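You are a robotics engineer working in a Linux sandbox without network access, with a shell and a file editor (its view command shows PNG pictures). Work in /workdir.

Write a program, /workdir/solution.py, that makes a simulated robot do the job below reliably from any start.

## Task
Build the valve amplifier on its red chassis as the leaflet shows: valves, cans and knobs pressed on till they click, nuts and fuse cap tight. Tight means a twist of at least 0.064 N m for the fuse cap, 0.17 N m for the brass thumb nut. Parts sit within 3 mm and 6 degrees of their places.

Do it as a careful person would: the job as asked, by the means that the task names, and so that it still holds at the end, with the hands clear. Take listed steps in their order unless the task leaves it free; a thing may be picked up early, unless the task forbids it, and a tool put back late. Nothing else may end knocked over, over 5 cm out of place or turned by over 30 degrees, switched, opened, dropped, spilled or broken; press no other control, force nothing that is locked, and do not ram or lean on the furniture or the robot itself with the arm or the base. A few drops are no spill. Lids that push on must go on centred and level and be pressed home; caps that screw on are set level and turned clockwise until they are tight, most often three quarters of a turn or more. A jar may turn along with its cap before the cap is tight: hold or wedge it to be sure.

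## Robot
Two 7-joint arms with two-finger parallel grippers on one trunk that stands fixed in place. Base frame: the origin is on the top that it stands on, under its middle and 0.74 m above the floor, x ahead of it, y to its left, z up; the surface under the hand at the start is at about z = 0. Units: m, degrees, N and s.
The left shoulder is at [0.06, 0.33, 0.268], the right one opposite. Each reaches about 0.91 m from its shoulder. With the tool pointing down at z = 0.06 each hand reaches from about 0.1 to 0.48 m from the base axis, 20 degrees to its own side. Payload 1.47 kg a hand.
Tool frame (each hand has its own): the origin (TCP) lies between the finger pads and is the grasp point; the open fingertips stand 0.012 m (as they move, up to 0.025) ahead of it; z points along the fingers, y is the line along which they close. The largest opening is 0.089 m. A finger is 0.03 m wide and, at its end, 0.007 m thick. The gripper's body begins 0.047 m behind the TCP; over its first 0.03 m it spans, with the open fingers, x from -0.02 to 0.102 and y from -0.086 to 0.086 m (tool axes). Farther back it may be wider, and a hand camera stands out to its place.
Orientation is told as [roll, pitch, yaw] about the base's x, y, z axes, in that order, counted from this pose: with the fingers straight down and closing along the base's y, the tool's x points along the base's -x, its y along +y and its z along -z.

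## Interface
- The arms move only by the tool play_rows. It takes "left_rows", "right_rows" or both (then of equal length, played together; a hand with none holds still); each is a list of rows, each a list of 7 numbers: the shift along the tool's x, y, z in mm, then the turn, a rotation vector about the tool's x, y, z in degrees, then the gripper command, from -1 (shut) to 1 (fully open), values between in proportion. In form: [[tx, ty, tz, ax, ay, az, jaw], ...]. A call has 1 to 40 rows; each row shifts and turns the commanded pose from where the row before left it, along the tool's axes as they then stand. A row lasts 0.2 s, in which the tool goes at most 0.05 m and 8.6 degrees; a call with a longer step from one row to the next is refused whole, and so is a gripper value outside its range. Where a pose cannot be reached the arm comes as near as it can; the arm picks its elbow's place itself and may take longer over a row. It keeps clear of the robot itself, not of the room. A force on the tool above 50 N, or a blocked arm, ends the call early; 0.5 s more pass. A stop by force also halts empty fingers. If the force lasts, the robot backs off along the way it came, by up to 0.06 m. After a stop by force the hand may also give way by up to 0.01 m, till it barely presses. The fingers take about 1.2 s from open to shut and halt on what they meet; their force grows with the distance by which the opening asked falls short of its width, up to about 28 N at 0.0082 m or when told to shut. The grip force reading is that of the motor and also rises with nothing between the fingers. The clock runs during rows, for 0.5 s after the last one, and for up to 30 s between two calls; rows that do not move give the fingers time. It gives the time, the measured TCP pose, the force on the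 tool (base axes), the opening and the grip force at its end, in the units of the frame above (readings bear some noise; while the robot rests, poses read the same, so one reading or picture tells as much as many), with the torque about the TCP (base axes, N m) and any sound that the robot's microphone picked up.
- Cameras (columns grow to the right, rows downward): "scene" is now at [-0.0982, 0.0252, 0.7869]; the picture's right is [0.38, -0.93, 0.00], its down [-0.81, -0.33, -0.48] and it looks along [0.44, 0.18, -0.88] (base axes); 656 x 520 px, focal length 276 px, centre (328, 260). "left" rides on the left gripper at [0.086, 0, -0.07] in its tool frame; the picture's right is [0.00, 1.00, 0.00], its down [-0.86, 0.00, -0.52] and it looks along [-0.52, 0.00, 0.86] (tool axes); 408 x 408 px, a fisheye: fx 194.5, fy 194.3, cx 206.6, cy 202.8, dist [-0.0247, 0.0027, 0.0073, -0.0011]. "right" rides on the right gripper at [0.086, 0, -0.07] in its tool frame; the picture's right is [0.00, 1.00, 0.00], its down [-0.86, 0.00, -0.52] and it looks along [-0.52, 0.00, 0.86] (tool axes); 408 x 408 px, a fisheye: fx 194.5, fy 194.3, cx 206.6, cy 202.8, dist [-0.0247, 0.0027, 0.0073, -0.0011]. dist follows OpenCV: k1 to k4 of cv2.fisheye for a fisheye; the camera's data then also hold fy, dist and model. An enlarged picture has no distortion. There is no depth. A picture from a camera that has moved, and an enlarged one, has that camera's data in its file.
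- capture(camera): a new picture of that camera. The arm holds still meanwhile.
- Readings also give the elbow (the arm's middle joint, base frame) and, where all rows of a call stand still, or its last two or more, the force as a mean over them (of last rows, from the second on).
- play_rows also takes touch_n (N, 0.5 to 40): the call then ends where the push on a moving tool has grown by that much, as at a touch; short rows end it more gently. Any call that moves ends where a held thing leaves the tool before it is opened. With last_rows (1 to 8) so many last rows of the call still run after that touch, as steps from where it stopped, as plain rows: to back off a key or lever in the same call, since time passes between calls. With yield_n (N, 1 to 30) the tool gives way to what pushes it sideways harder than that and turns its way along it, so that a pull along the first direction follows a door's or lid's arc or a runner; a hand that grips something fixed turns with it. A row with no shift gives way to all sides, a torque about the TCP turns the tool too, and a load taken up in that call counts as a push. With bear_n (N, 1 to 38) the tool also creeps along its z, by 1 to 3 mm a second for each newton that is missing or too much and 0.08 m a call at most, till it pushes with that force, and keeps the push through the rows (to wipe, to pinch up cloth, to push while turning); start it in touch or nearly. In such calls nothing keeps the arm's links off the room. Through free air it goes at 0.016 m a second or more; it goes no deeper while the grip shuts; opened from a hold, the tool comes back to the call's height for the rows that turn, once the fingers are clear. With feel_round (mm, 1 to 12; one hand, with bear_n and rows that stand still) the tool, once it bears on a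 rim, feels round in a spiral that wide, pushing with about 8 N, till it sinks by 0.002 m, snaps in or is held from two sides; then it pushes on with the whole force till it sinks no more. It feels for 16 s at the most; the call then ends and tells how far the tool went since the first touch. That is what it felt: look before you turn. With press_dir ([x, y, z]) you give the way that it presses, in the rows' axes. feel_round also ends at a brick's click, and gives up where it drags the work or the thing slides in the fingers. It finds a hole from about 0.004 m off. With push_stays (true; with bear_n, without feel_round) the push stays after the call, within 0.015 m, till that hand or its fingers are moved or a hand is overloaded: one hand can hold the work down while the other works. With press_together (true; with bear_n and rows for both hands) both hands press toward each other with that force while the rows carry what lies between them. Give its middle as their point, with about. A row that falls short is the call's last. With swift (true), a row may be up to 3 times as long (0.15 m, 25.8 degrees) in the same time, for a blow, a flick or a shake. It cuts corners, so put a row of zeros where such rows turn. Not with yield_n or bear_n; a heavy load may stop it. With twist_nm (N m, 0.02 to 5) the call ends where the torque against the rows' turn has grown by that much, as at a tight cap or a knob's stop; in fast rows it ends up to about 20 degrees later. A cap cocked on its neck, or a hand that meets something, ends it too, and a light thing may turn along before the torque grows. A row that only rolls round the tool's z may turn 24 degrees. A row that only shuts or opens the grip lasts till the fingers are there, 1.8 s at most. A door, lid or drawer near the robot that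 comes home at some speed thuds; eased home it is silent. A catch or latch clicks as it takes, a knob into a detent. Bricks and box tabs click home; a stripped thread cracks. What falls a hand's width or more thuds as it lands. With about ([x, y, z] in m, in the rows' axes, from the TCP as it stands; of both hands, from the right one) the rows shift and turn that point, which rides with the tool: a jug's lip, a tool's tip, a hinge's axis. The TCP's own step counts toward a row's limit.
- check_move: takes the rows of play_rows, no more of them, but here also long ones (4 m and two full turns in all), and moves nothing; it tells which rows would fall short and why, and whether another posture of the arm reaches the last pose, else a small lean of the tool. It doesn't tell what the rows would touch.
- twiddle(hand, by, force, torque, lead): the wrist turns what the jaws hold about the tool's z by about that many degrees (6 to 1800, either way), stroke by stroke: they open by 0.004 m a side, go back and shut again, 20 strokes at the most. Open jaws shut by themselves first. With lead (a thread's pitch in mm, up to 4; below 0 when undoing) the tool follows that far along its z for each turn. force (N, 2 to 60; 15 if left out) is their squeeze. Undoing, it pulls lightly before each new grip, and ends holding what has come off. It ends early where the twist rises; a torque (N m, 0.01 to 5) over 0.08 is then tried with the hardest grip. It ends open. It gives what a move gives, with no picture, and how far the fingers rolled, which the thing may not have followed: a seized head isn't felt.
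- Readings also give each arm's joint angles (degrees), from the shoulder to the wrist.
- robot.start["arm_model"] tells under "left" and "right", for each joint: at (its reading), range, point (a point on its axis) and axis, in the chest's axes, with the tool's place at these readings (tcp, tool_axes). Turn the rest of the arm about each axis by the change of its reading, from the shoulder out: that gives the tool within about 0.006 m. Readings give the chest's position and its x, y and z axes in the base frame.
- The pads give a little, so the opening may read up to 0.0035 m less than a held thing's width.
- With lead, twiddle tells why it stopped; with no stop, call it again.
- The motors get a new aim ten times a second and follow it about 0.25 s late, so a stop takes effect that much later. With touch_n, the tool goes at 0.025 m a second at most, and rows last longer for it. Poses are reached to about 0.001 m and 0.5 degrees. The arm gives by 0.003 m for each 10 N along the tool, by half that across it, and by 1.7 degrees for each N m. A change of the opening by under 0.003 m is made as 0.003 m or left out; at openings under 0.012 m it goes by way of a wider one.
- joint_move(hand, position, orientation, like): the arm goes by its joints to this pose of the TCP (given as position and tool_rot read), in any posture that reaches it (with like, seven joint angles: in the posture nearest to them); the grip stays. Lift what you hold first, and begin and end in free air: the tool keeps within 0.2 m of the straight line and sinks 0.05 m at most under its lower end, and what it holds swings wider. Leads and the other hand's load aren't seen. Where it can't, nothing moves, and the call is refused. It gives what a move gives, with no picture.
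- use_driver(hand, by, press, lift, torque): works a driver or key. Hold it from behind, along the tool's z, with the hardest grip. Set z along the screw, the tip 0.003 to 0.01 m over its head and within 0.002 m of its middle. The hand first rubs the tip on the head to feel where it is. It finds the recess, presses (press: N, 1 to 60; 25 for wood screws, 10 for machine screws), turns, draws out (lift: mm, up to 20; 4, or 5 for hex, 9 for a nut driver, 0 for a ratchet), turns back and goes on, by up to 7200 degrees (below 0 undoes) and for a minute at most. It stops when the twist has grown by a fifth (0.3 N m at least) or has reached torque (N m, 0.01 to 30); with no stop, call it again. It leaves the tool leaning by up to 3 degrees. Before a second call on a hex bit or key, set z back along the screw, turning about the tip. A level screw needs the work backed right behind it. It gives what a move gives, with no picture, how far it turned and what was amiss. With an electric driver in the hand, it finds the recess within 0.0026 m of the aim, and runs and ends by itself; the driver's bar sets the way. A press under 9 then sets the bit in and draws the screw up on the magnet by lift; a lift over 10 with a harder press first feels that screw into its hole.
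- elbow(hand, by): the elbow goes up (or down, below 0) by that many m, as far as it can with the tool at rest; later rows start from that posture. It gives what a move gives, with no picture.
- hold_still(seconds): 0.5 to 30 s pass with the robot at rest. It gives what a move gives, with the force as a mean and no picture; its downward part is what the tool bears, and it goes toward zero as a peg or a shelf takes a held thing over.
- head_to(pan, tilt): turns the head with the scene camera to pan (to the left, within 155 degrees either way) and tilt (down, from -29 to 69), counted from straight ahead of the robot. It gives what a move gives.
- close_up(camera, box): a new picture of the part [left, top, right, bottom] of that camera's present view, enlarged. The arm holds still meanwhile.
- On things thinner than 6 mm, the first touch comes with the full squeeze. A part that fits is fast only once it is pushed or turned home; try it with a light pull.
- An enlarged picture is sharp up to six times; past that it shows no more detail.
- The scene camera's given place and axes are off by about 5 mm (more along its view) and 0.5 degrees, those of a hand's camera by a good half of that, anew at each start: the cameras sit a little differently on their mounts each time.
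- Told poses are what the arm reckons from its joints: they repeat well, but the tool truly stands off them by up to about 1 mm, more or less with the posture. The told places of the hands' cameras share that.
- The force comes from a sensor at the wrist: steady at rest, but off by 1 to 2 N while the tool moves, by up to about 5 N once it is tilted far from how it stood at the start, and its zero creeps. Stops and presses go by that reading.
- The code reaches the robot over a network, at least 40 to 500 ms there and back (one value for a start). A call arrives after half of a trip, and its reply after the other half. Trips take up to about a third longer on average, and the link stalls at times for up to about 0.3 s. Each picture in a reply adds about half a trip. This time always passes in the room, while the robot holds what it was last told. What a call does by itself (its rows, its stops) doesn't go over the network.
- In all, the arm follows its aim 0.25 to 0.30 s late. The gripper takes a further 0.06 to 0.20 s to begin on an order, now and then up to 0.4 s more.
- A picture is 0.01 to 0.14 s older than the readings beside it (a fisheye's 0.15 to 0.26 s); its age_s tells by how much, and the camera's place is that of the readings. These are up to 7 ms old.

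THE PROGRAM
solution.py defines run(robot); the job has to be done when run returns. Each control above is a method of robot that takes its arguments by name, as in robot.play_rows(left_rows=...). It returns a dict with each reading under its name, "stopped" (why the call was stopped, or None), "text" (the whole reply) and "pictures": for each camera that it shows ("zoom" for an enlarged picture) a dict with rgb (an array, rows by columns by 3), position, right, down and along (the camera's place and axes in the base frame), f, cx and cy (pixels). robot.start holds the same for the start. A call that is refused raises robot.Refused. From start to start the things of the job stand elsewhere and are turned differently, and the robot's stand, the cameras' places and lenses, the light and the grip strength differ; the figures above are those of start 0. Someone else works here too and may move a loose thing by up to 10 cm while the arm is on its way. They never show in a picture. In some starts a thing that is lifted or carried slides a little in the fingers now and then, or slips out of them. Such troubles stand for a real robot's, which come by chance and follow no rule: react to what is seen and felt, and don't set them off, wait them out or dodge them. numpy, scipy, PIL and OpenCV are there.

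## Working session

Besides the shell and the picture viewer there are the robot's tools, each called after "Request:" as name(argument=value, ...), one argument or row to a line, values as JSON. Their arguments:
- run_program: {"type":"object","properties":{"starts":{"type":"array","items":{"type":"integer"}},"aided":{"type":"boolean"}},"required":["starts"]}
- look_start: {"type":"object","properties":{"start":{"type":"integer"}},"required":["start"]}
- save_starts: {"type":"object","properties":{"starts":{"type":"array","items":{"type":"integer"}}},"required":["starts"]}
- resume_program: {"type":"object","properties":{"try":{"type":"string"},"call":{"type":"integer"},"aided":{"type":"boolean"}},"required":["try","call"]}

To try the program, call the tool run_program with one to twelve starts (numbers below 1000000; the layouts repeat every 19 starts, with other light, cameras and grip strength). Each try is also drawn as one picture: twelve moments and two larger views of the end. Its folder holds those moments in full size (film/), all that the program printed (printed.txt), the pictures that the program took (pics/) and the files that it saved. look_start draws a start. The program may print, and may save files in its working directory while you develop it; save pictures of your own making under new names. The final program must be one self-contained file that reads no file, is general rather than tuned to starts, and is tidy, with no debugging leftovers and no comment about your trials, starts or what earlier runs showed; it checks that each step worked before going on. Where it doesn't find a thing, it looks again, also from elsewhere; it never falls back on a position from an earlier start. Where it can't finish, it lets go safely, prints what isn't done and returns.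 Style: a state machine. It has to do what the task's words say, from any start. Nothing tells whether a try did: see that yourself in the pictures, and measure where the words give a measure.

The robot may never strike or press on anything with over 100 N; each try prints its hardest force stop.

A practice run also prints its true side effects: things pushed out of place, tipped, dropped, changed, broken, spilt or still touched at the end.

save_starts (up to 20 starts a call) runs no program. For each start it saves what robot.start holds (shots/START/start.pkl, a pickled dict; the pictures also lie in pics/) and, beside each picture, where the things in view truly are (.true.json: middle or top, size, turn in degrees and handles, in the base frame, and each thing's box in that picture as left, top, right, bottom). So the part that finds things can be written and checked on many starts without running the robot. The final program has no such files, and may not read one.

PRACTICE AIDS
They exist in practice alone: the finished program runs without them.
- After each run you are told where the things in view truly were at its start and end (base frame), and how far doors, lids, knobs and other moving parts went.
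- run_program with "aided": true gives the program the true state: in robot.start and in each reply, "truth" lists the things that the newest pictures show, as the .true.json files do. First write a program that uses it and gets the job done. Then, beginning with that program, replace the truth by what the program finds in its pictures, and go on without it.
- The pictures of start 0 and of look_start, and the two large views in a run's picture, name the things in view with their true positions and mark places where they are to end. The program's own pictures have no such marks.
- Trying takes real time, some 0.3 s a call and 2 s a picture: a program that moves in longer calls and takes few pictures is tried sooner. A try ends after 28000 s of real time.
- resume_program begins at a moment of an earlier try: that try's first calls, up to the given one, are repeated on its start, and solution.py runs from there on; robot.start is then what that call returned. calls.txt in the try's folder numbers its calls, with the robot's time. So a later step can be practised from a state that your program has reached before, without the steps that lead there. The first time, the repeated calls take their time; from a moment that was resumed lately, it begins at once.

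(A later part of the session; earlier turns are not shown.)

```bash
cd /workdir; wc -l dev/src/*; cat dev/mk.sh; ls runs | tail -30
```

```text
   141 dev/src/00_head.py
   255 dev/src/10_robot.py
   125 dev/src/20_chassis.py
   205 dev/src/30_parts.py
   241 dev/src/35_vision.py
   129 dev/src/40_bench.py
   212 dev/src/50_motion.py
   135 dev/src/55_eyes.py
   274 dev/src/60_plan.py
   345 dev/src/70_job.py
  2062 total
# usage: mk.sh 'CFG.update(...)'  -> dev build;  mk.sh final -> clean build
cd /workdir/dev
if [ "$1" = final ]; then cat src/*.py > ../solution.py; else (cat src/*.py wrap.py; echo "$1") > ../solution.py; fi
python -c "import ast;ast.parse(open('/workdir/solution.py').read())" && wc -l ../solution.py
015_start102
015_start103
016_start101
016_start104
016_start105
016_start106
016_start107
016_start108
016_start109
016_start110
017_start111
017_start112
017_start113
017_start114
017_start115
017_start116
017_start117
017_start118
018_start100
018_start101
018_start102
018_start114
019_start103
019_start104
019_start105
019_start114
020_start100
020_start105
020_start111
020_start114
```

```bash
cd /workdir/dev/src; cat 00_head* 10_robot* 20_chassis* 30_parts*
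```

```text
"""Builds the valve amplifier in the order of its leaflet.

The hand cameras find the chassis and the loose parts. Each part is picked up, passed to the other
hand if it does not stand upright, felt into its place and pressed or screwed home.
Lengths are in metres, except in the tables marked mm; angles are in degrees.
"""
import itertools
from dataclasses import dataclass, replace
from enum import Enum, auto
from functools import cache, cached_property, partial, reduce

import cv2
import numpy as np
from scipy.optimize import least_squares
from scipy.spatial import cKDTree
from scipy.spatial.transform import Rotation

MM = 1e-3
UP = np.array([0.0, 0.0, 1.0])
OTHER = {"left": "right", "right": "left"}


class Setback(Exception):
    """A step did not work out, and the state machine has to recover."""


# ---------------------------------------------------------------------------------------------- geometry

def unit(v):
    v = np.asarray(v, float)
    return v / np.maximum(np.linalg.norm(v, axis=-1, keepdims=True), 1e-12)


def rotation(vector):
    return Rotation.from_rotvec(vector, degrees=True).as_matrix()


def rotation_vector(R):
    return Rotation.from_matrix(R).as_rotvec(degrees=True)


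def heading(angle):
    angle = np.radians(angle)
    return np.stack([np.cos(angle), np.sin(angle), np.zeros_like(angle)], -1)


def bearing(v):
    return np.degrees(np.arctan2(v[..., 1], v[..., 0]))


def wrap(angle):
    return (angle + 180) % 360 - 180


def angle_between(a, b):
    return np.degrees(np.arccos(np.clip(np.sum(a * b, -1), -1, 1)))


def frame(z, x=None):
    """Axes with the given z, and with x as near as can be to the given one (by default a level one)."""
    z = unit(z)
    x = np.cross(UP, z) + [1e-6, 0, 0] if x is None else np.asarray(x, float)
    x = unit(x - np.sum(x * z, -1, keepdims=True) * z)
    return np.stack(np.broadcast_arrays(x, np.cross(z, x), z), -1)


def grid(*axes):
    """All combinations of the given values, one column for each."""
    return [a.ravel() for a in np.meshgrid(*axes, indexing="ij")]


@dataclass
class Solid:
    """A box, or a cylinder along its own z."""
    centre: np.ndarray
    axes: np.ndarray
    half: np.ndarray
    round: bool = False

    def distance(self, points):
        x, y, z = np.abs(np.tensordot(self.axes, points - self.centre, (0, -1)))
        x, y = (-1.0, np.sqrt(x * x + y * y)) if self.round else (x, y)
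        over = [x - self.half[0], y - self.half[1], z - self.half[2]]
        return np.sqrt(sum(np.maximum(each, 0) ** 2 for each in over)) + np.minimum(reduce(np.maximum, over), 0)

    def surface(self, step):
        """Points on its skin, about a step apart."""
        x, y, z = (np.linspace(-h, h, int(2 * h / step) + 2) for h in self.half)
        if self.round:
            angle, z = grid(np.linspace(0, 360, max(8, int(6.3 * self.half[0] / step)), endpoint=False), z)
            local = self.half[0] * heading(angle) + z[:, None] * UP
        else:
            local = np.stack(grid(x, y, z), 1)
            local = local[np.isclose(np.abs(local), self.half).any(1)]
        return local @ self.axes.T + self.centre


def box(centre, size, yaw=0.0):
    return Solid(np.array(centre, float), rotation(yaw * UP), np.array(size) / 2)


def rod(start, end, radius):
    start, end = np.array(start, float), np.array(end, float)
    half = np.array([radius, radius, np.linalg.norm(end - start) / 2])
    return Solid((start + end) / 2, frame(end - start), half, True)


def placed(points, p, R):
    """Points given in tool axes, as they stand at each of the poses."""
    return points @ np.swapaxes(R, -1, -2) + p[..., None, :]


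def clearance(points, solids):
    return np.min([solid.distance(points) for solid in solids], 0)


def bunched(points):
    """The points in equal bunches of near neighbours."""
    bunches = np.resize(points, (1, 1 << len(points).bit_length(), 3))
    while bunches.shape[1] > 64:
        widest = np.ptp(bunches, axis=1).argmax(1)[:, None, None]
        order = np.argsort(np.take_along_axis(bunches, widest, 2), 1)
        bunches = np.take_along_axis(bunches, order, 1).reshape(2 * len(bunches), -1, 3)
    return bunches


def gaps(points, p, R, solids, limit):
    """For each pose, the least distance of the points (tool axes) from the solids, up to the limit."""
    bunches = bunched(points)
    middles = bunches.mean(1)
    radii = np.linalg.norm(bunches - middles[:, None], axis=2).max(1)
    middles, least = placed(middles, p, R), np.full(len(p), limit)
    low, high = middles.min(0, initial=9), middles.max(0, initial=-9)
    for solid in solids:
        reach = np.abs(solid.axes) @ solid.half + limit + radii[:, None]
        some = np.flatnonzero(((low < solid.centre + reach) & (high > solid.centre - reach)).all(1))
        pose, k = np.nonzero((solid.distance(middles[:, some]) - radii[some] < least[:, None]) & (least[:, None] > -0.005))
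        np.minimum.at(least, pose, solid.distance(placed(bunches[some[k]], p[pose], R[pose])).min(1))
    return least


# ---------------------------------------------------------------------------------------------- the robot

FULL_OPENING = 0.0887
PAD_WIDTH, PAD_LENGTH = 0.030, 0.037
MAST = rod([0, 0, 0], [-0.03, 0, 0.7], 0.055)
PARK = {"left": (45, 0.40, 0.28), "right": (-20, 0.36, 0.28)}   # bearing and distance from the shoulder, height


def tip_depth(opening):
    """How far the fingertips stand ahead of the TCP; the fingers swing on 55 mm links."""
    return np.sqrt(0.055 ** 2 - (opening / 2 - 0.009) ** 2) - 0.0299


def pointing_down(camera_bearing):
    return frame(-UP, heading(camera_bearing))


def finger_points(opening):
    """The skin of both fingers and their links, in tool axes."""
    inner, tip = opening / 2 / MM, tip_depth(opening) / MM
    pieces = [box([0, inner + 3.5, tip - 18.5], [30, 7, 37]).surface(5),
              box([0, inner + 10, tip - 25], [15, 6, 32]).surface(7),
              box([0, inner + 11, tip - 52], [30, 14, 30]).surface(10)]
    elbow = min(inner + 52, 86)
    for a, b in (((inner + 15, tip - 40), (elbow, tip - 66)), ((elbow, tip - 68), (50, tip - 92))):
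        pieces += [np.linspace([x, *a], [x, *b], 10) for x in (-8, 0, 8)]
    finger = np.vstack(pieces) * MM
    return np.vstack([finger, finger * [1, -1, 1]])


def body_points():
    """The skin of the gripper's body, its camera and the wrist, in tool axes."""
    pieces = []
    for z in np.arange(-46, -151, -8):
        share = (-46 - z) / 104
        ring = heading(np.arange(0, 360, 10.0))
        ring = np.sign(ring) * np.abs(ring) ** (0.6 + 0.3 * share)
        pieces.append(ring * [26 + 11 * share, 51 - 7 * share ** 3, 0] + z * UP)
    pieces += [pieces[0] * [scale, scale, 1] for scale in (0.35, 0.7)]
    pieces += [rod([0, 0, -160], [0, 0, -285], 40).surface(16),
               box([-45, 0, -101], [26, 36, 38]).surface(9),
               Solid(np.array([89.0, 0, -82]), rotation([0, -31, 0]), np.array([14.0, 14, 12])).surface(8),
               rod([33, 0, -120], [80, 0, -90], 6).surface(9)]
    return np.vstack(pieces) * MM


BODY_POINTS = body_points()


@cache
def hand_points(opening):
    return np.vstack([finger_points(opening), BODY_POINTS])


class Arm:
    """Kinematics of one arm, from the robot's own description of it."""

    def __init__(self, model, chest, chest_axes):
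        chest_axes = np.array(chest_axes)
        self.at = np.array(model["at"])
        self.low, self.high = np.array(model["range"]).T
        self.points = np.array(model["point"]) @ chest_axes + chest
        self.axes = unit(np.array(model["axis"]) @ chest_axes)
        self.tcp = np.array(model["tcp"]) @ chest_axes + chest
        tool = np.array(model["tool_axes"]) @ chest_axes
        self.tool = frame(tool[2], tool[0])
        self.shoulder = self.points[1]
        self.foot = self.shoulder * [1, 1, 0]

    def forward(self, q):
        """For rows of joint angles: the tool's position and axes, and each joint's point and axis."""
        turn, shift = np.tile(np.eye(3), (len(q), 1, 1)), np.zeros((len(q), 3))
        points, axes = [], []
        for j in range(7):
            points.append(turn @ self.points[j] + shift)
            axes.append(turn @ self.axes[j])
            turn = turn @ rotation(self.axes[j] * (q[:, j, None] - self.at[j]))
            shift = points[-1] - turn @ self.points[j]
        return turn @ self.tcp + shift, turn @ self.tool, np.stack(points, 1), np.stack(axes, 1)

    def solve(self, p, R):
        """For rows of poses: the elbow-up joint angles, and their ease (degrees left to the nearest limit)."""
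        wrist = p - 0.27 * R[:, :, 2] - self.shoulder
        span = np.linalg.norm(wrist, axis=1)
        q = np.zeros((len(p), 7))
        q[:, 0] = np.sign(self.axes[0, 2]) * bearing(wrist)
        q[:, 1] = np.interp(span, [0.2, 0.45, 0.68], [-45, 0, 50])
        q[:, 3] = np.interp(span, [0.2, 0.45, 0.68], [160, 110, 35])
        q[:, 5] = 180 - q[:, 3] - q[:, 1]
        roll = np.einsum("ni,nij->nj", R[:, :, 0], self.forward(q)[1])
        q[:, 6] = bearing(roll) * np.sign(self.axes[6] @ self.tool[:, 2])
        free = [0, 1, 3, 4, 5, 6]
        for _ in range(16):
            at, turn, points, axes = self.forward(q)
            miss = np.c_[p - at, 0.2 * np.radians(rotation_vector(R @ np.swapaxes(turn, 1, 2)))]
            J = np.concatenate([np.cross(axes, at[:, None] - points), 0.2 * axes], 2)[:, free]
            step = np.degrees(np.linalg.solve(J @ np.swapaxes(J, 1, 2) + 1e-4 * np.eye(6), J @ miss[..., None]))
            q[:, free] += step[..., 0] / np.maximum(1, np.abs(step).max(1) / 25)
        q[:, 6] = wrap(q[:, 6])
        low = np.maximum(self.low, [-110, -100, -90, 25, -140, 5, -160])
        high = np.minimum(self.high, [110, 100, 90, 180, 140, 170, 160])
        past_mast = MAST.distance(np.linspace(points[:, 3], points[:, 6], 6)).min(0) - 0.05
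        ease = np.minimum(np.minimum(q - low, high - q).min(1), 500 * past_mast)
        return q, np.where(np.linalg.norm(miss, axis=1) < 0.0005, ease, -180)

    def column(self):
        return rod(self.foot, self.shoulder + 0.06 * UP, 0.072)

    def links(self, q):
        """The moving links at these joint angles, with the berth that the controller gives them."""
        tcp, _, points, axes = (a[0] for a in self.forward(np.array([q])))
        housing = rod(self.shoulder, self.shoulder + 0.135 * np.sign(self.axes[0, 2]) * axes[1], 0.066)
        return [housing] + [rod(a, b, 0.07) for a, b in itertools.pairwise([*points[[1, 3, 4, 6]], tcp])]


class Rig:
    """The robot's controls, told in poses of the base frame. All moves start from the measured pose."""

    def __init__(self, robot):
        self.robot = robot
        self.reading = start = robot.start
        self.arms = {hand: Arm(start["arm_model"][hand], start["chest position"], start["chest axes"])
                     for hand in OTHER}
        self.jaws = {hand: self.opening(hand) for hand in OTHER}
        self.cameras = {hand: Camera(start["pictures"][hand], *self.pose(hand)) for hand in OTHER}

    def pose(self, hand):
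        turn = Rotation.from_euler("xyz", self.reading[hand + "_tool_rot"], degrees=True).as_matrix()
        return np.array(self.reading[hand + "_position"]), turn * [-1, 1, -1]

    def opening(self, hand):
        return self.reading[hand + "_grip_width"]

    def force(self, hand):
        return np.array(self.reading[hand + "_ft_force"])

    def torque(self, hand):
        return np.array(self.reading[hand + "_wrist_torque"])

    def joints(self, hand):
        return np.array(self.reading[hand + "_joint angles"])

    def told(self, words):
        return words in self.reading["text"]

    def call(self, name, **arguments):
        try:
            reply = getattr(self.robot, name)(**arguments)
        except self.robot.Refused as refusal:
            raise Setback(f"{name} was refused: {refusal}") from refusal
        if "left_position" in reply:
            self.reading = reply
        return reply

    def row(self, hand, shift=(0, 0, 0), turn=(0, 0, 0)):
        jaw = np.clip(2 * self.jaws[hand] / FULL_OPENING - 1, -1, 1)
        return [float(v) for v in (*np.divide(shift, MM), *turn, jaw)]

    def rows(self, hand, poses):
        return [self.row(hand, (p1 - p0) @ R0, rotation_vector(R0.T @ R1))
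                for (p0, R0), (p1, R1) in itertools.pairwise([self.pose(hand), *poses])]

    def play(self, rows, **options):
        """Plays each hand's rows together; tells why they were stopped, if they were."""
        count = max(map(len, rows.values()))
        rows = {hand: some + [self.row(hand)] * (count - len(some)) for hand, some in rows.items()}
        for first in range(0, count, 40):
            self.call("play_rows", **{hand + "_rows": some[first:first + 40] for hand, some in rows.items()}, **options)
            if self.reading["stopped"]:
                break
        return self.reading["stopped"]

    def follow(self, paths, **options):
        return self.play({hand: self.rows(hand, poses) for hand, poses in paths.items()}, **options)

    def reaches(self, paths):
        """Asks the controller whether the hands can go through these poses without meeting the robot."""
        count = max(map(len, paths.values()))
        keep = np.unique(np.linspace(count - 1, 0, min(count, 40)).round().astype(int))
        rows = {hand + "_rows": self.rows(hand, [poses[min(i, len(poses) - 1)] for i in keep])
                for hand, poses in paths.items()}
        return "fall short" not in self.call("check_move", **rows)["text"]

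    def move(self, hand, p, R=None, step=0.03, **options):
        """Goes in a straight line; tells why it was stopped, if it was."""
        start = self.pose(hand)
        return self.follow({hand: line(start, (p, start[1] if R is None else R), step, 8)}, **options)

    def shift(self, hand, by, **options):
        return self.move(hand, self.pose(hand)[0] + by, **options)

    def grip(self, hand, opening):
        self.jaws[hand] = opening
        self.play({hand: [self.row(hand)]})
        return self.opening(hand)

    def photograph(self, hand, points):
        """An enlarged picture that takes in the points."""
        camera = self.cameras[hand]
        return self.call("close_up", camera=hand, box=camera.box_round(points, *self.pose(hand)))["pictures"]["zoom"]


def line(start, end, step, turn):
    """Poses from one to another in steps of at most the given length and angle."""
    (p0, R0), (p1, R1) = start, end
    vector = rotation_vector(R1 @ R0.T)
    count = int(max(np.linalg.norm(p1 - p0) / step, np.linalg.norm(vector) / turn)) + 1
    return [(p0 + (p1 - p0) * k / count, rotation(vector * k / count) @ R0) for k in range(1, count + 1)]


class Camera:
    """A hand camera: its fisheye lens, its told place on the tool, the error found in that place,
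    and the tones in which it sees the bench top."""

    def __init__(self, picture, p, R):
        self.lens = np.array([[picture["f"], 0, picture["cx"]], [0, picture["fy"], picture["cy"]], [0, 0, 1]])
< truncated lines 358-453 >
...tructuringElement(cv2.MORPH_ELLIPSE, (2 * radius + 1, 2 * radius + 1))


def dial_pattern(step):
    """A filter for the eleven ticks that are printed round each knob's shaft."""
    span = np.arange(-72, 73) * step
    points = lattice(span, span, 0)[..., None, :]
    along, across = heading(90 + 28.0 * np.arange(-5, 6)), heading(28.0 * np.arange(-5, 6))
    ticks = np.exp(-((np.sum(points * along, -1) - 14.4) / 1.4) ** 4 - (np.sum(points * across, -1) / 0.5) ** 2).sum(-1)
    band = np.abs(np.linalg.norm(points[..., 0, :], axis=-1) - 14.4) < 2.6
    return ((ticks / ticks.sum() - band / band.sum())).astype(np.float32)


DIAL_STEP = 0.25
DIAL_PATTERN = dial_pattern(DIAL_STEP)


def find_dials(picture, error, chassis, turns=(0,)):
    """The dials that show within 2 cm of where they are expected: {number: pixel}."""
    xs, ys = np.arange(-140, 50, DIAL_STEP), np.arange(-97, -17, DIAL_STEP)
    rows = [round((x - xs[0]) / DIAL_STEP) for x, _ in DIALS]
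    best, found = 0, {}
    for turn in turns:
        points = replace(chassis, yaw=chassis.yaw + turn).at(lattice(xs, ys, DECK))
        colours, inside = resample(picture, error, points)
        light = np.log(blurred(colours[..., 1], 0.8) + 8)
        lines = np.tanh(cv2.morphologyEx(light, cv2.MORPH_TOPHAT, disc(4)) / 0.3) * (inside > 0)
        match = cv2.filter2D(lines.astype(np.float32), -1, DIAL_PATTERN, borderType=cv2.BORDER_CONSTANT)
        windows = [match[row - 90:row + 91] for row in rows]
        joint = sum(cv2.dilate(window, disc(4)) for window in windows)
        if joint.max() <= best:
            continue
        best, found = joint.max(), {}
        i, j = np.clip(np.unravel_index(joint.argmax(), joint.shape), 12, np.array(joint.shape) - 13)
        for number, window in enumerate(windows):
            near = window[i - 10:i + 11, j - 10:j + 11]
            if near.max() > 0.15:
                weight = np.maximum(near - 0.7 * near.max(), 0)[..., None]
                row = rows[number] - 90 + i
                centre = (points[row - 10:row + 11, j - 10:j + 11] * weight).sum((0, 1)) / weight.sum()
                found[number] = project(picture, error, centre)
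    return found


def fit_chassis(chassis, sightings, cameras, calibrate):
    """The chassis pose that explains the sightings (hand, picture, dials), and the worst miss in metres.
    With calibrate, the errors in the hand cameras' places are solved for along with it."""
    hands = sorted({hand for hand, _, _ in sightings}) if calibrate else []
    spread = np.array([0.003, 0.003, 0.005, 0.25, 0.25, 0.2])

    def errors_of(values):
        return {hand: camera.error for hand, camera in cameras.items()} | dict(zip(hands, values[3:].reshape(-1, 6) * spread))

    def misses(values):
        errors, guess = errors_of(values), Chassis(*values[:3])
        return [np.array([on_level(picture, errors[hand], pixel, DECK * MM) - guess.at([*DIALS[number], DECK])
                          for number, pixel in dials.items()])[:, :2] for hand, picture, dials in sightings if dials]

    def residuals(values):
        """The arm's own error shifts a whole picture, so that the shape in it counts for more than its place."""
        weighted = [np.r_[miss.mean(0) / 0.0005, (miss - miss.mean(0)).ravel() / 0.00015] for miss in misses(values)]
        return np.concatenate([*weighted, values[3:], [(values[2] - chassis.yaw) / 5]])

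    values = least_squares(residuals, np.r_[chassis.x, chassis.y, chassis.yaw, np.zeros(6 * len(hands))], x_scale="jac").x
    for hand, error in errors_of(values).items():
        cameras[hand].error = error
    return Chassis(*values[:3]), np.abs(np.vstack(misses(values))).max()


# ---------------------------------------------------------------------------------------------- the parts

# ranges of lightness, yellowness and redness (see tones and likeness), counted from those of the wooden bench top
COLOURS = {"wood": ((-1.0, 9), (-0.15, 0.17), (-0.16, 0.09)), "mat": ((-2.6, -0.5), (-9, -0.46), (-0.3, 0.03)),
           "green": ((-9, 9), (-9, 0.0), (-9, -0.33)), "dark": ((-9, -1.05), (-0.54, 0.7), (-0.3, 0.14)),
           "steel": ((-1.1, 9), (-0.47, -0.15), (-0.1, 0.1)), "cream": ((-0.7, 9), (-0.38, -0.1), (-0.12, 0.04)),
           "brown": ((-1.3, 9), (-0.3, 9), (0.1, 0.33)), "brass": ((-9, 9), (0.14, 9), (-9, -0.07)),
           "red": ((-9, 9), (-9, 9), (0.25, 9))}
COLOUR_RANGES = np.array(list(COLOURS.values()), np.float32)
BOARD = 0.009   # the height of the boards that the parts are laid out on


def spread_over(weights, count):
    """Indices of that many samples, spread evenly by weight."""
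    sums = np.cumsum(weights, dtype=float)
    return np.searchsorted(sums, (np.arange(count) + 0.5) / count * sums[-1])


@dataclass(frozen=True, eq=False)
class Round:
    """A kind of round part. Its profile runs from the middle of its foot to the middle of its top, each corner as
    (radius in mm, height in mm, colour of the face that ends there, whether the corner shows as a line)."""
    name: str
    colour: str
    profile: tuple
    rests: tuple   # the tilts at which it may come to rest
    sure: float    # the agreement with the pictures from which it counts as found
    doubt: float = 0.0   # how much more it takes if it seems to stand on end, as then it looks like many a thing

    @cached_property
    def corners(self):
        corners = np.array([(0, 0)] + [corner[:2] for corner in self.profile]) * MM
        return corners - [0, corners[:, 1].max() / 2]

    @cached_property
    def radius(self):
        return self.corners[:, 0].max()

    @cached_property
    def length(self):
        return 2 * self.corners[:, 1].max()

    def radius_at(self, z):
        return np.interp(z, self.corners[:, 1] + 1e-7 * np.arange(len(self.corners)), self.corners[:, 0], -1, -1)

    def underside(self, axes):
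        """For each axis, the lowest points of the profile's corners and the two flanks, counted from the centre."""
        down = unit(axes * axes[:, 2:] - UP)[:, None]
        flank = self.radius * np.cross(down, axes[:, None])
        return np.hstack([self.corners[:, :1] * down + self.corners[:, 1:] * axes[:, None], flank, -flank])

    def solids(self, centre, axis):
        return [rod(centre + low * axis, centre + high * axis, max(a, b))
                for (a, low), (b, high) in itertools.pairwise(self.corners) if high - low > MM]

    def struck(self, points, direction):
        """Whether rays from the points pass through it."""
        path = points[:, None] + np.arange(0.5 * MM, self.length + self.radius, 0.7 * MM)[:, None] * direction
        return (np.hypot(path[..., 0], path[..., 1]) < self.radius_at(path[..., 2]) - 0.25 * MM).any(1)

    def aspect(self, slant):
        """Even samples of the lines and faces that show to an eye in the x-z plane, at the slant from the axis:
        points on the lines, the ways across them, which of them are outline, points on faces, their colours."""
        eye = rotation([0, slant, 0]) @ UP
        ring = heading(np.arange(1.0, 360, 2))
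        steps = np.diff(self.corners, axis=0)
        normals = [n * ring - m * UP for m, n in unit(steps)]
        lines, faces = [], []
        for k, (_, _, colour, sharp) in enumerate(self.profile):
            radius, z = np.linspace(*self.corners[k:k + 2], 2 * int(np.linalg.norm(steps[k]) / MM) + 3)[1::2].T
            length = np.linalg.norm(steps[k]) / len(z)
            points = radius[:, None, None] * ring + z[:, None, None] * UP
            facing = normals[k] @ eye
            if colour:
                area = radius[:, None] * length * np.maximum(facing, 0)
                faces.append(np.c_[area.ravel(), points.reshape(-1, 3), np.full(area.size, list(COLOURS).index(colour))])
            for j in np.flatnonzero((facing * np.roll(facing, 1) < 0)):
                tangent = unit(steps[k, 0] * ring[j] + steps[k, 1] * UP) * length
                lines.append(np.c_[points[:, j], np.tile([*tangent, *normals[k][j]], (len(z), 1))])
            if k + 1 < len(steps):
                beyond, (radius, z) = normals[k + 1] @ eye, self.corners[k + 1]
                shows = (facing * beyond < 0) | (bool(sharp) & (np.maximum(facing, beyond) > 0))
                lines.append(np.c_[radius * ring + z * UP, np.cross(UP, ring) * radius * np.radians(2),
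                                   normals[k] + normals[k + 1]][shows])
        points, tangents, outward = np.split(np.vstack(lines), 3, 1)
        across = np.cross(tangents, eye)
        chosen = spread_over(np.linalg.norm(across, axis=1) * ~self.struck(points, eye), 72)
        points, across = points[chosen], unit(across[chosen] * np.sum(across * outward, 1)[chosen, None])
        outline = ~self.struck(points + MM * across - self.radius * eye, eye) & ~self.struck(points + MM * across, -eye)
        faces = np.vstack(faces)
        faces = faces[spread_over(faces[:, 0], 401)]
        faces = faces[spread_over(~self.struck(faces[:, 1:4], eye), 48)]
        return np.float32(points), np.float32(across), outline, np.float32(faces[:, 1:4]), faces[:, 4].astype(int)

    @cached_property
    def aspects(self):
        return [np.array(column) for column in zip(*(self.aspect(slant) for slant in np.arange(2, 181, 4)))]

    def showing(self, axes, toward):
        """For each pose, its own axes and its aspect to an eye in the given direction."""
        slant = (angle_between(axes, toward) / 4.001).astype(int)
        return frame(axes, toward + 1e-6), [column[slant] for column in self.aspects]


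@dataclass(frozen=True, eq=False)
class Plate:
    """A kind of flat thing, with its axis along its x. All in mm, and counted from its centre."""
    name: str
    colour: str
    size: tuple
    rim: float           # the width of its wooden rim
    holes: tuple = ()    # x, y, radius
    stands: tuple = ()   # x, y, radius, top
    blocks: tuple = ()   # x, y, length, width, top
    sure: float = 1.3
    rests = (90,)
    doubt = 0.0

    @property
    def length(self):
        return self.size[0] * MM

    @property
    def radius(self):
        return self.size[1] * MM / 2

    def underside(self, axes):
        return np.linspace(-0.4, 0.4, 5)[:, None] * self.length * axes[:, None] - self.size[2] * MM / 2 * UP

    def axes(self, axis):
        return frame(UP - axis * axis[..., 2:], axis)

    def solids(self, centre, axis):
        axes = self.axes(axis)
        return ([Solid(centre, axes, np.array(self.size) * MM / 2)]
                + [rod(centre + axes @ [x, y, 0] * MM, centre + axes @ [x, y, top] * MM, radius * MM)
                   for x, y, radius, top in self.stands]
                + [Solid(centre + axes @ [x, y, top / 2] * MM, axes, np.array([*size, top]) * MM / 2)
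                   for x, y, *size, top in self.blocks])

    @cached_property
    def aspect(self):
        half = np.array(self.size) / 2 - [self.rim, self.rim, 0]
        sides, ring = heading(np.arange(4) * 90.0), heading(np.arange(0, 360, 30.0))
        lines = [[*((side + along * np.cross(UP, side) + UP) * half), *side, 1] for side in sides
                 for along in np.linspace(-0.9, 0.9, int(np.abs(np.cross(UP, side)) @ half / 5) + 4)]
        lines += [[*(radius * way + [x, y, top]), *way, 0] for way in ring
                  for x, y, radius, top in self.stands + tuple((*hole, half[2]) for hole in self.holes)]
        faces = [[x * half[0], y * half[1], half[2], list(COLOURS).index(self.colour)]
                 for x in np.linspace(-0.95, 0.95, 12) for y in (-0.8, -0.6, 0.6, 0.8)]
        faces += [[*(0.8 * radius * way + [x, y, top]), list(COLOURS).index("wood")]
                  for x, y, radius, top in self.stands for way in ring]
        lines, faces = np.float32(lines), np.float32(faces)
        return lines[:, :3] * MM, lines[:, 3:6], lines[:, 6] > 0, faces[:, :3] * MM, faces[:, 3].astype(int)

    def showing(self, axes, toward):
        return self.axes(axes), self.aspect


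def valve(name, base, radius, length):
    """A valve with a base that is 1.2 mm wider all round than its glass."""
    pins = (9.5, 0, "steel", 0), (9.5, 11.5, "steel", 0)
    foot = (radius, 11.5, base, 1), (radius, 28.5, base, 1), (radius - 1.2, 28.5, base, 0)
    glass = (radius - 1.2, length - 13.5, "dark", 0), (radius - 4, length - 6.5, "dark", 0), (0, length, "dark", 0)
    return Round(name, "dark", pins + foot + glass, (90, 0), 0.78, 0.15)


RECTIFIER = valve("rectifier", "brown", 14.7, 71)
POWER_VALVE = valve("power valve", "dark", 15.6, 83)
SMALL_VALVE = Round("small valve", "dark", ((6, 0, "steel", 0), (6, 7, "steel", 0), (10.3, 7, "dark", 1), (10.3, 44, "dark", 0),
                                            (7.5, 50, "dark", 0), (0, 56, "dark", 0)), (90, 0), 0.88, 0.5)
CAN = Round("screening can", "steel", ((12.5, 0, None, 1), (14.2, 0, None, 1), (14.2, 63, "steel", 1), (5.5, 63, None, 1),
                                       (0, 63, None, 0)), (90, 0, 180), 1.15, 0.15)
CAP = Round("fuse cap", "dark", ((7, 0, "dark", 1), (11, 0, "dark", 1), (11, 12, "dark", 0), (11.5, 12.5, "dark", 0),
                                 (11.5, 31, "dark", 0), (10.5, 32, "dark", 1), (0, 32, "dark", 0)), (90, 0, 180), 1.3)
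KNOB = Round("knob", "cream", ((3.3, 0, "dark", 1), (11.5, 0, "cream", 1), (11.5, 12, "cream", 0), (10.3, 19, "cream", 1),
                               (8.3, 19, "cream", 1), (0, 19, "steel", 0)), (0, 30, 90, 180), 1.2)
NUT = Round("thumb nut", "brass", ((3, 0, "dark", 1), (6, 0, "brass", 1), (6, 4, "brass", 0), (12, 4, "brass", 1),
                                   (12, 14, "brass", 1), (3, 14, "brass", 1), (0, 14, "dark", 0)), (0, 25, 50, 90, 180), 1.2)
FUSE = Round("fuse", "steel", ((3.1, 0, "steel", 1), (3.1, 6, "steel", 1), (3.1, 26, None, 1), (3.1, 32, "steel", 1),
                               (0, 32, "steel", 0)), (90, 0), 0.8)
GUARD = Plate("valve guard", "steel", (260, 38, 6), 0,
              holes=(*((27 * k, 0, 7.9) for k in range(-3, 4)), (-118, 0, 3.5), (118, 0, 3.5)))
VALVE_BOARD = Plate("valve board", "mat", (216, 260, 9), 5, blocks=((75, -84, 50, 8, 12.5), (75, 84, 50, 8, 12.5)),
                    stands=((-70, 80, 11, 17.5), (5, 80, 17.3, 17.5), (5, 0, 17.3, 17.5), (5, -80, 17.3, 17.5)))
CAN_BOARD = Plate("can board", "mat", (216, 206, 9), 5, stands=((0, 0, 13.7, 16.5), (0, -75, 13.7, 16.5)))
LEAD_BOARD = Plate("lead board", "steel", (248, 248, 9), 5, blocks=((0, 0, 200, 200, 12),), sure=1.0)
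BOARDS = (VALVE_BOARD, CAN_BOARD, LEAD_BOARD)


@dataclass(eq=False)
class Part:
    kind: Round | Plate
    centre: np.ndarray
    axis: np.ndarray   # from its foot to its top
    score: float = 0.0

    def solids(self):
        return self.kind.solids(self.centre, self.axis)

    def skin(self, step=0.005):
        return np.vstack([solid.surface(step) for solid in self.solids()])

    def distance(self, points):
        return clearance(points, self.solids())
```

```bash
cd /workdir/dev/src; sed -n 210,255p 10_robot*; sed -n 1,60p 20_chassis*; cat 40_bench*
```

```text
class Camera:
    """A hand camera: its fisheye lens, its told place on the tool, the error found in that place,
    and the tones in which it sees the bench top."""

    def __init__(self, picture, p, R):
        self.lens = np.array([[picture["f"], 0, picture["cx"]], [0, picture["fy"], picture["cy"]], [0, 0, 1]])
        self.distortion = np.array(picture["dist"], float)
        self.size = picture["rgb"].shape[0]
        self.place = (picture["position"] - p) @ R
        self.axes = R.T @ picture_axes(picture)
        self.error = np.zeros(6)
        self.wood = np.array([5.05, 0.43, 0.0])

    def box_round(self, points, p, R):
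        rays = ((points - p) @ R - self.place) @ self.axes
        rays[:, 2] = np.maximum(rays[:, 2], 0.01)
        pixels = cv2.fisheye.projectPoints(rays[None], np.zeros(3), np.zeros(3), self.lens, self.distortion)[0][0]
        pixels = np.clip(pixels, 0, self.size)
        half = max(np.ptp(pixels, axis=0).max(), self.size / 6) / 2
        middle = np.clip((pixels.min(0) + pixels.max(0)) / 2, half, self.size - half)
        return [float(v) for v in np.clip([*(middle - half), *(middle + half)], 0, self.size)]


def picture_axes(picture):
    return frame(picture["along"], picture["right"])


def true_place(picture, error):
    axes = picture_axes(picture)
    return picture["position"] + axes @ error[:3], axes @ rotation(error[3:])


def project(picture, error, points):
    eye, axes = true_place(picture, error)
    rays = (points - eye) @ axes
    return picture["f"] * rays[..., :2] / np.maximum(rays[..., 2:], 1e-3) + [picture["cx"] - 0.5, picture["cy"] - 0.5]


def on_level(picture, error, pixel, z):
    """Where the ray through a pixel meets the given height."""
    eye, axes = true_place(picture, error)
    ray = axes @ np.r_[(pixel - [picture["cx"] - 0.5, picture["cy"] - 0.5]) / picture["f"], 1]
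    return eye + ray * (z - eye[2]) / ray[2]


# ---------------------------------------------------------------------------------------------- the chassis

# mm, in the chassis's own axes: x along the row of sockets, y toward the transformers, z up from the bench
DECK = 45
DIALS = [(-100, -57), (-45, -57), (10, -57)]
POSTS = [(-118, -5), (118, -5)]
CHASSIS_SOLIDS = [("box", 0, 0, 0, DECK, 270, 170), ("box", -87, 55, DECK, 99, 72, 46), ("box", 87, 55, DECK, 99, 72, 46),
                  *[("rod", x, y, DECK, 135, 6) for x, y in POSTS], *[("rod", x, y, 135, 153, 3) for x, y in POSTS],
                  *[("rod", x, y, DECK, 60, 3) for x, y in DIALS], ("rod", 90, -58, DECK, 58, 7),
                  ("rod", 0, 55, DECK, 56, 16), ("rod", 25, -5, DECK, 56, 17), ("rod", 78, -5, DECK, 56, 17),
                  ("rod", -80, -5, DECK, 56, 12), ("rod", -35, -5, DECK, 56, 12)]


@dataclass
class Chassis:
    x: float
    y: float
    yaw: float

    def at(self, local):
        """Base-frame places of points given in the chassis's mm."""
        return np.asarray(local, float) * MM @ rotation(self.yaw * UP).T + [self.x, self.y, 0]

    def solids(self):
        return [box(self.at([x, y, (low + high) / 2]), np.array([*size, high - low]) * MM, self.yaw) if shape == "box"
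                else rod(self.at([x, y, low]), self.at([x, y, high]), size[0] * MM)
                for shape, x, y, low, high, *size in CHASSIS_SOLIDS]

    def updated(self, seen):
        """The pose after a new sighting: halfway to it if it differs no more than sightings do."""
        posts = [(*post, DECK) for post in POSTS]
        if np.linalg.norm(seen.at(posts) - self.at(posts), axis=1).max() > 0.002:
            return seen
        return Chassis((self.x + seen.x) / 2, (self.y + seen.y) / 2, (self.yaw + seen.yaw) / 2)

    def dial_strip(self):
        return self.at([[x, y, DECK] for x in (-135, 45) for y in (-92, -22)])


def lattice(xs, ys, z):
    return np.stack(np.broadcast_arrays(xs[:, None], ys[None, :], z), -1).astype(float)


def resample(picture, error, points):
    """The picture's colours at a lattice of points, and how many pixels inside its frame each of them lies."""
    pixels = project(picture, error, points).astype(np.float32)
    inside = np.minimum(pixels, picture["rgb"].shape[0] - 1 - pixels).min(-1)
    colours = cv2.remap(picture["rgb"].astype(np.float32), pixels, None, cv2.INTER_CUBIC, borderMode=cv2.BORDER_REPLICATE)
    return np.maximum(colours, 0), inside


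def blurred(image, sigma):
    return cv2.GaussianBlur(image.astype(np.float32), (0, 0), sigma)


def disc(radius):
    return cv2.getStructuringElement(cv2.MORPH_ELLIPSE, (2 * radius + 1, 2 * radius + 1))


def dial_pattern(step):
# ---------------------------------------------------------------------------------------------- the job

@dataclass(frozen=True, eq=False)
class Step:
    """One part to be fitted. Heights are those of the part's centre, in mm."""
    name: str
    kind: Round | Plate
    site: tuple         # on the chassis
    entry: float        # the greatest height at which the part can meet something
    seat: float         # its height when it is home, or for a screwed part when its thread starts
    push: float         # N
    clicks: bool = False
    twist: float = 0.0  # N m, with a margin over what counts as tight
    thread: float = 0.0  # how far it goes down as it is screwed on

    @property
    def hover(self):
        """How far above its seat the part is held for a last look, in metres."""
        return (self.entry - self.seat + 20) * MM


LEAFLET = (Step("rectifier", RECTIFIER, (0, 55.5), 92, 82, 28, clicks=True),
           Step("first power valve", POWER_VALVE, (24.5, -5), 98, 88, 28, clicks=True),
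           Step("second power valve", POWER_VALVE, (78, -5), 98, 88, 28, clicks=True),
           Step("first small valve", SMALL_VALVE, (-80, -5), 83, 75, 28, clicks=True),
           Step("second small valve", SMALL_VALVE, (-35, -5), 83, 75, 28, clicks=True),
           Step("first can", CAN, (-80, -5), 137, 77, 28, clicks=True),
           Step("second can", CAN, (-35, -5), 137, 77, 28, clicks=True),
           Step("guard", GUARD, (0, -5), 156, 138, 6),
           Step("first nut", NUT, POSTS[0], 160, 154, 8, twist=0.25, thread=6),
           Step("second nut", NUT, POSTS[1], 160, 154, 8, twist=0.25, thread=6),
           Step("fuse", FUSE, (90, -58), 74, 61, 8),
           Step("fuse cap", CAP, (90, -58), 93, 69, 8, twist=0.1),
           *(Step(f"{name} knob", KNOB, site, 70, 58, 32, clicks=True) for name, site in zip(("gain", "tone", "volume"), DIALS)))

BACK_WALL = box([0.75, 0, 0.5], [0.3, 3, 1])


class Bench:
    """What is known to stand on the bench."""

    def __init__(self, arms):
        self.columns = [rod([0, 0, 0], [0, 0, 0.04], 0.06), MAST, *(arm.column() for arm in arms)]
        self.chassis = self.leaflet = self.cloth = None
        self.boards = {}
        self.loose = []
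        self.mistaken = []   # parts that a close look did not bear out
        self.fitted = []     # the steps whose parts stand in their places

    def seated(self, step):
        axis = heading(self.chassis.yaw) if step.kind is GUARD else UP
        return Part(step.kind, self.chassis.at([*step.site, step.seat]), axis)

    def needed(self, kind):
        return sum(step.kind is kind for step in LEAFLET if step not in self.fitted)

    def tall_solids(self, but=None):
        """The robot's columns, the leaflet and the amplifier; room for them all over if they are yet to be found."""
        solids = [*self.columns, self.leaflet or box([0.6, 0.19, 0.135], [0.28, 0.5, 0.27])]
        if self.chassis is None:
            return solids + [box([0.3, 0.2, 0.08], [0.4, 0.7, 0.16])]
        fitted = [self.seated(step) for step in self.fitted if step is not but]
        return solids + self.chassis.solids() + [solid for part in fitted for solid in part.solids()]

    def solids(self, but=None):
        """Everything, but for one loose part or the part of one step."""
        things = [*self.boards.values(), *(part for part in self.loose if part is not but)]
        return [BACK_WALL, *self.tall_solids(but), *(solid for thing in things for solid in thing.solids()),
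                *filter(None, [self.cloth])]

    def in_stands(self, kind):
        """The places on the boards in which a part of the kind may have been left standing."""
        board, stands, foot = {FUSE: (VALVE_BOARD, slice(0, 1), 0.009), RECTIFIER: (VALVE_BOARD, slice(1, 4), 0.011),
                               POWER_VALVE: (VALVE_BOARD, slice(1, 4), 0.011),
                               SMALL_VALVE: (CAN_BOARD, slice(0, 2), 0.013)}.get(kind, (None, None, None))
        if board not in self.boards:
            return []
        return [Part(kind, stand.centre * [1, 1, 0] + (foot + kind.length / 2) * UP, UP, kind.sure)
                for stand in self.boards[board].solids()[1:][stands]]

    def note_boards(self, patch):
        self.cloth = patch.cloth() or self.cloth
        for kind in BOARDS:
            board = patch.candidates(kind)[0]
            if board.score > kind.sure:
                self.boards[kind] = Part(kind, board.centre * [1, 1, 0] + BOARD / 2 * UP, heading(bearing(board.axis)))

    def on_deck(self, point):
        return self.chassis.solids()[0].distance(point * [1, 1, 0] + 0.02 * UP) < 0

    def patch(self, views, middle, half, on_deck=False):
        body, *fixtures = self.chassis.solids()
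        if on_deck:
            return Patch(views, middle, half, [body], fixtures[:2] + self.columns)
        boards = [solid for board in self.boards.values() for solid in board.solids() if solid.half[1] > 0.05]
        return Patch(views, middle, half, boards, [body] + self.columns)

    def note_parts(self, patch, kinds):
        """Replaces what is known of these kinds in a patch of the bench by what it shows."""
        found = []
        for kind in kinds:
            expected = [part for part in self.loose + self.in_stands(kind) if part.kind is kind and patch.holds(part)]
            found += patch.candidates(kind, expected)
        found = [part for part in found if not any(part.kind is other.kind and overlap(part, other) for other in self.mistaken)]
        kept = [part for part in self.loose if not (part.kind in kinds and patch.holds(part))]
        self.loose = []
        for part in sorted(found + kept, key=lambda part: part.kind.sure - part.score):
            alike = sum(other.kind is part.kind and other not in kept for other in self.loose)
            if (part.score >= part.kind.sure and (part in kept or alike < self.needed(part.kind))
                    and not any(overlap(part, other) for other in self.loose)):
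                self.loose.append(part)

    def note_again(self, part, found):
        """Replaces a part by the best of those that a close look found near it, and gives that; or None."""
        self.loose = [other for other in self.loose if other is not part]
        for seen in found:
            if seen.score > seen.kind.sure and (overlap(seen, part) or not any(overlap(seen, other) for other in self.loose)):
                self.loose.append(seen)
                return seen
        self.mistaken.append(part)
        return None


def overlap(a, b):
    """Whether two parts take up the same room, so that they cannot both be there."""
    def core(part):
        return part.centre + np.linspace(-0.4, 0.4, 9)[:, None] * part.kind.length * part.axis

    return min(a.distance(core(b)).min(), b.distance(core(a)).min()) < 0.002
```

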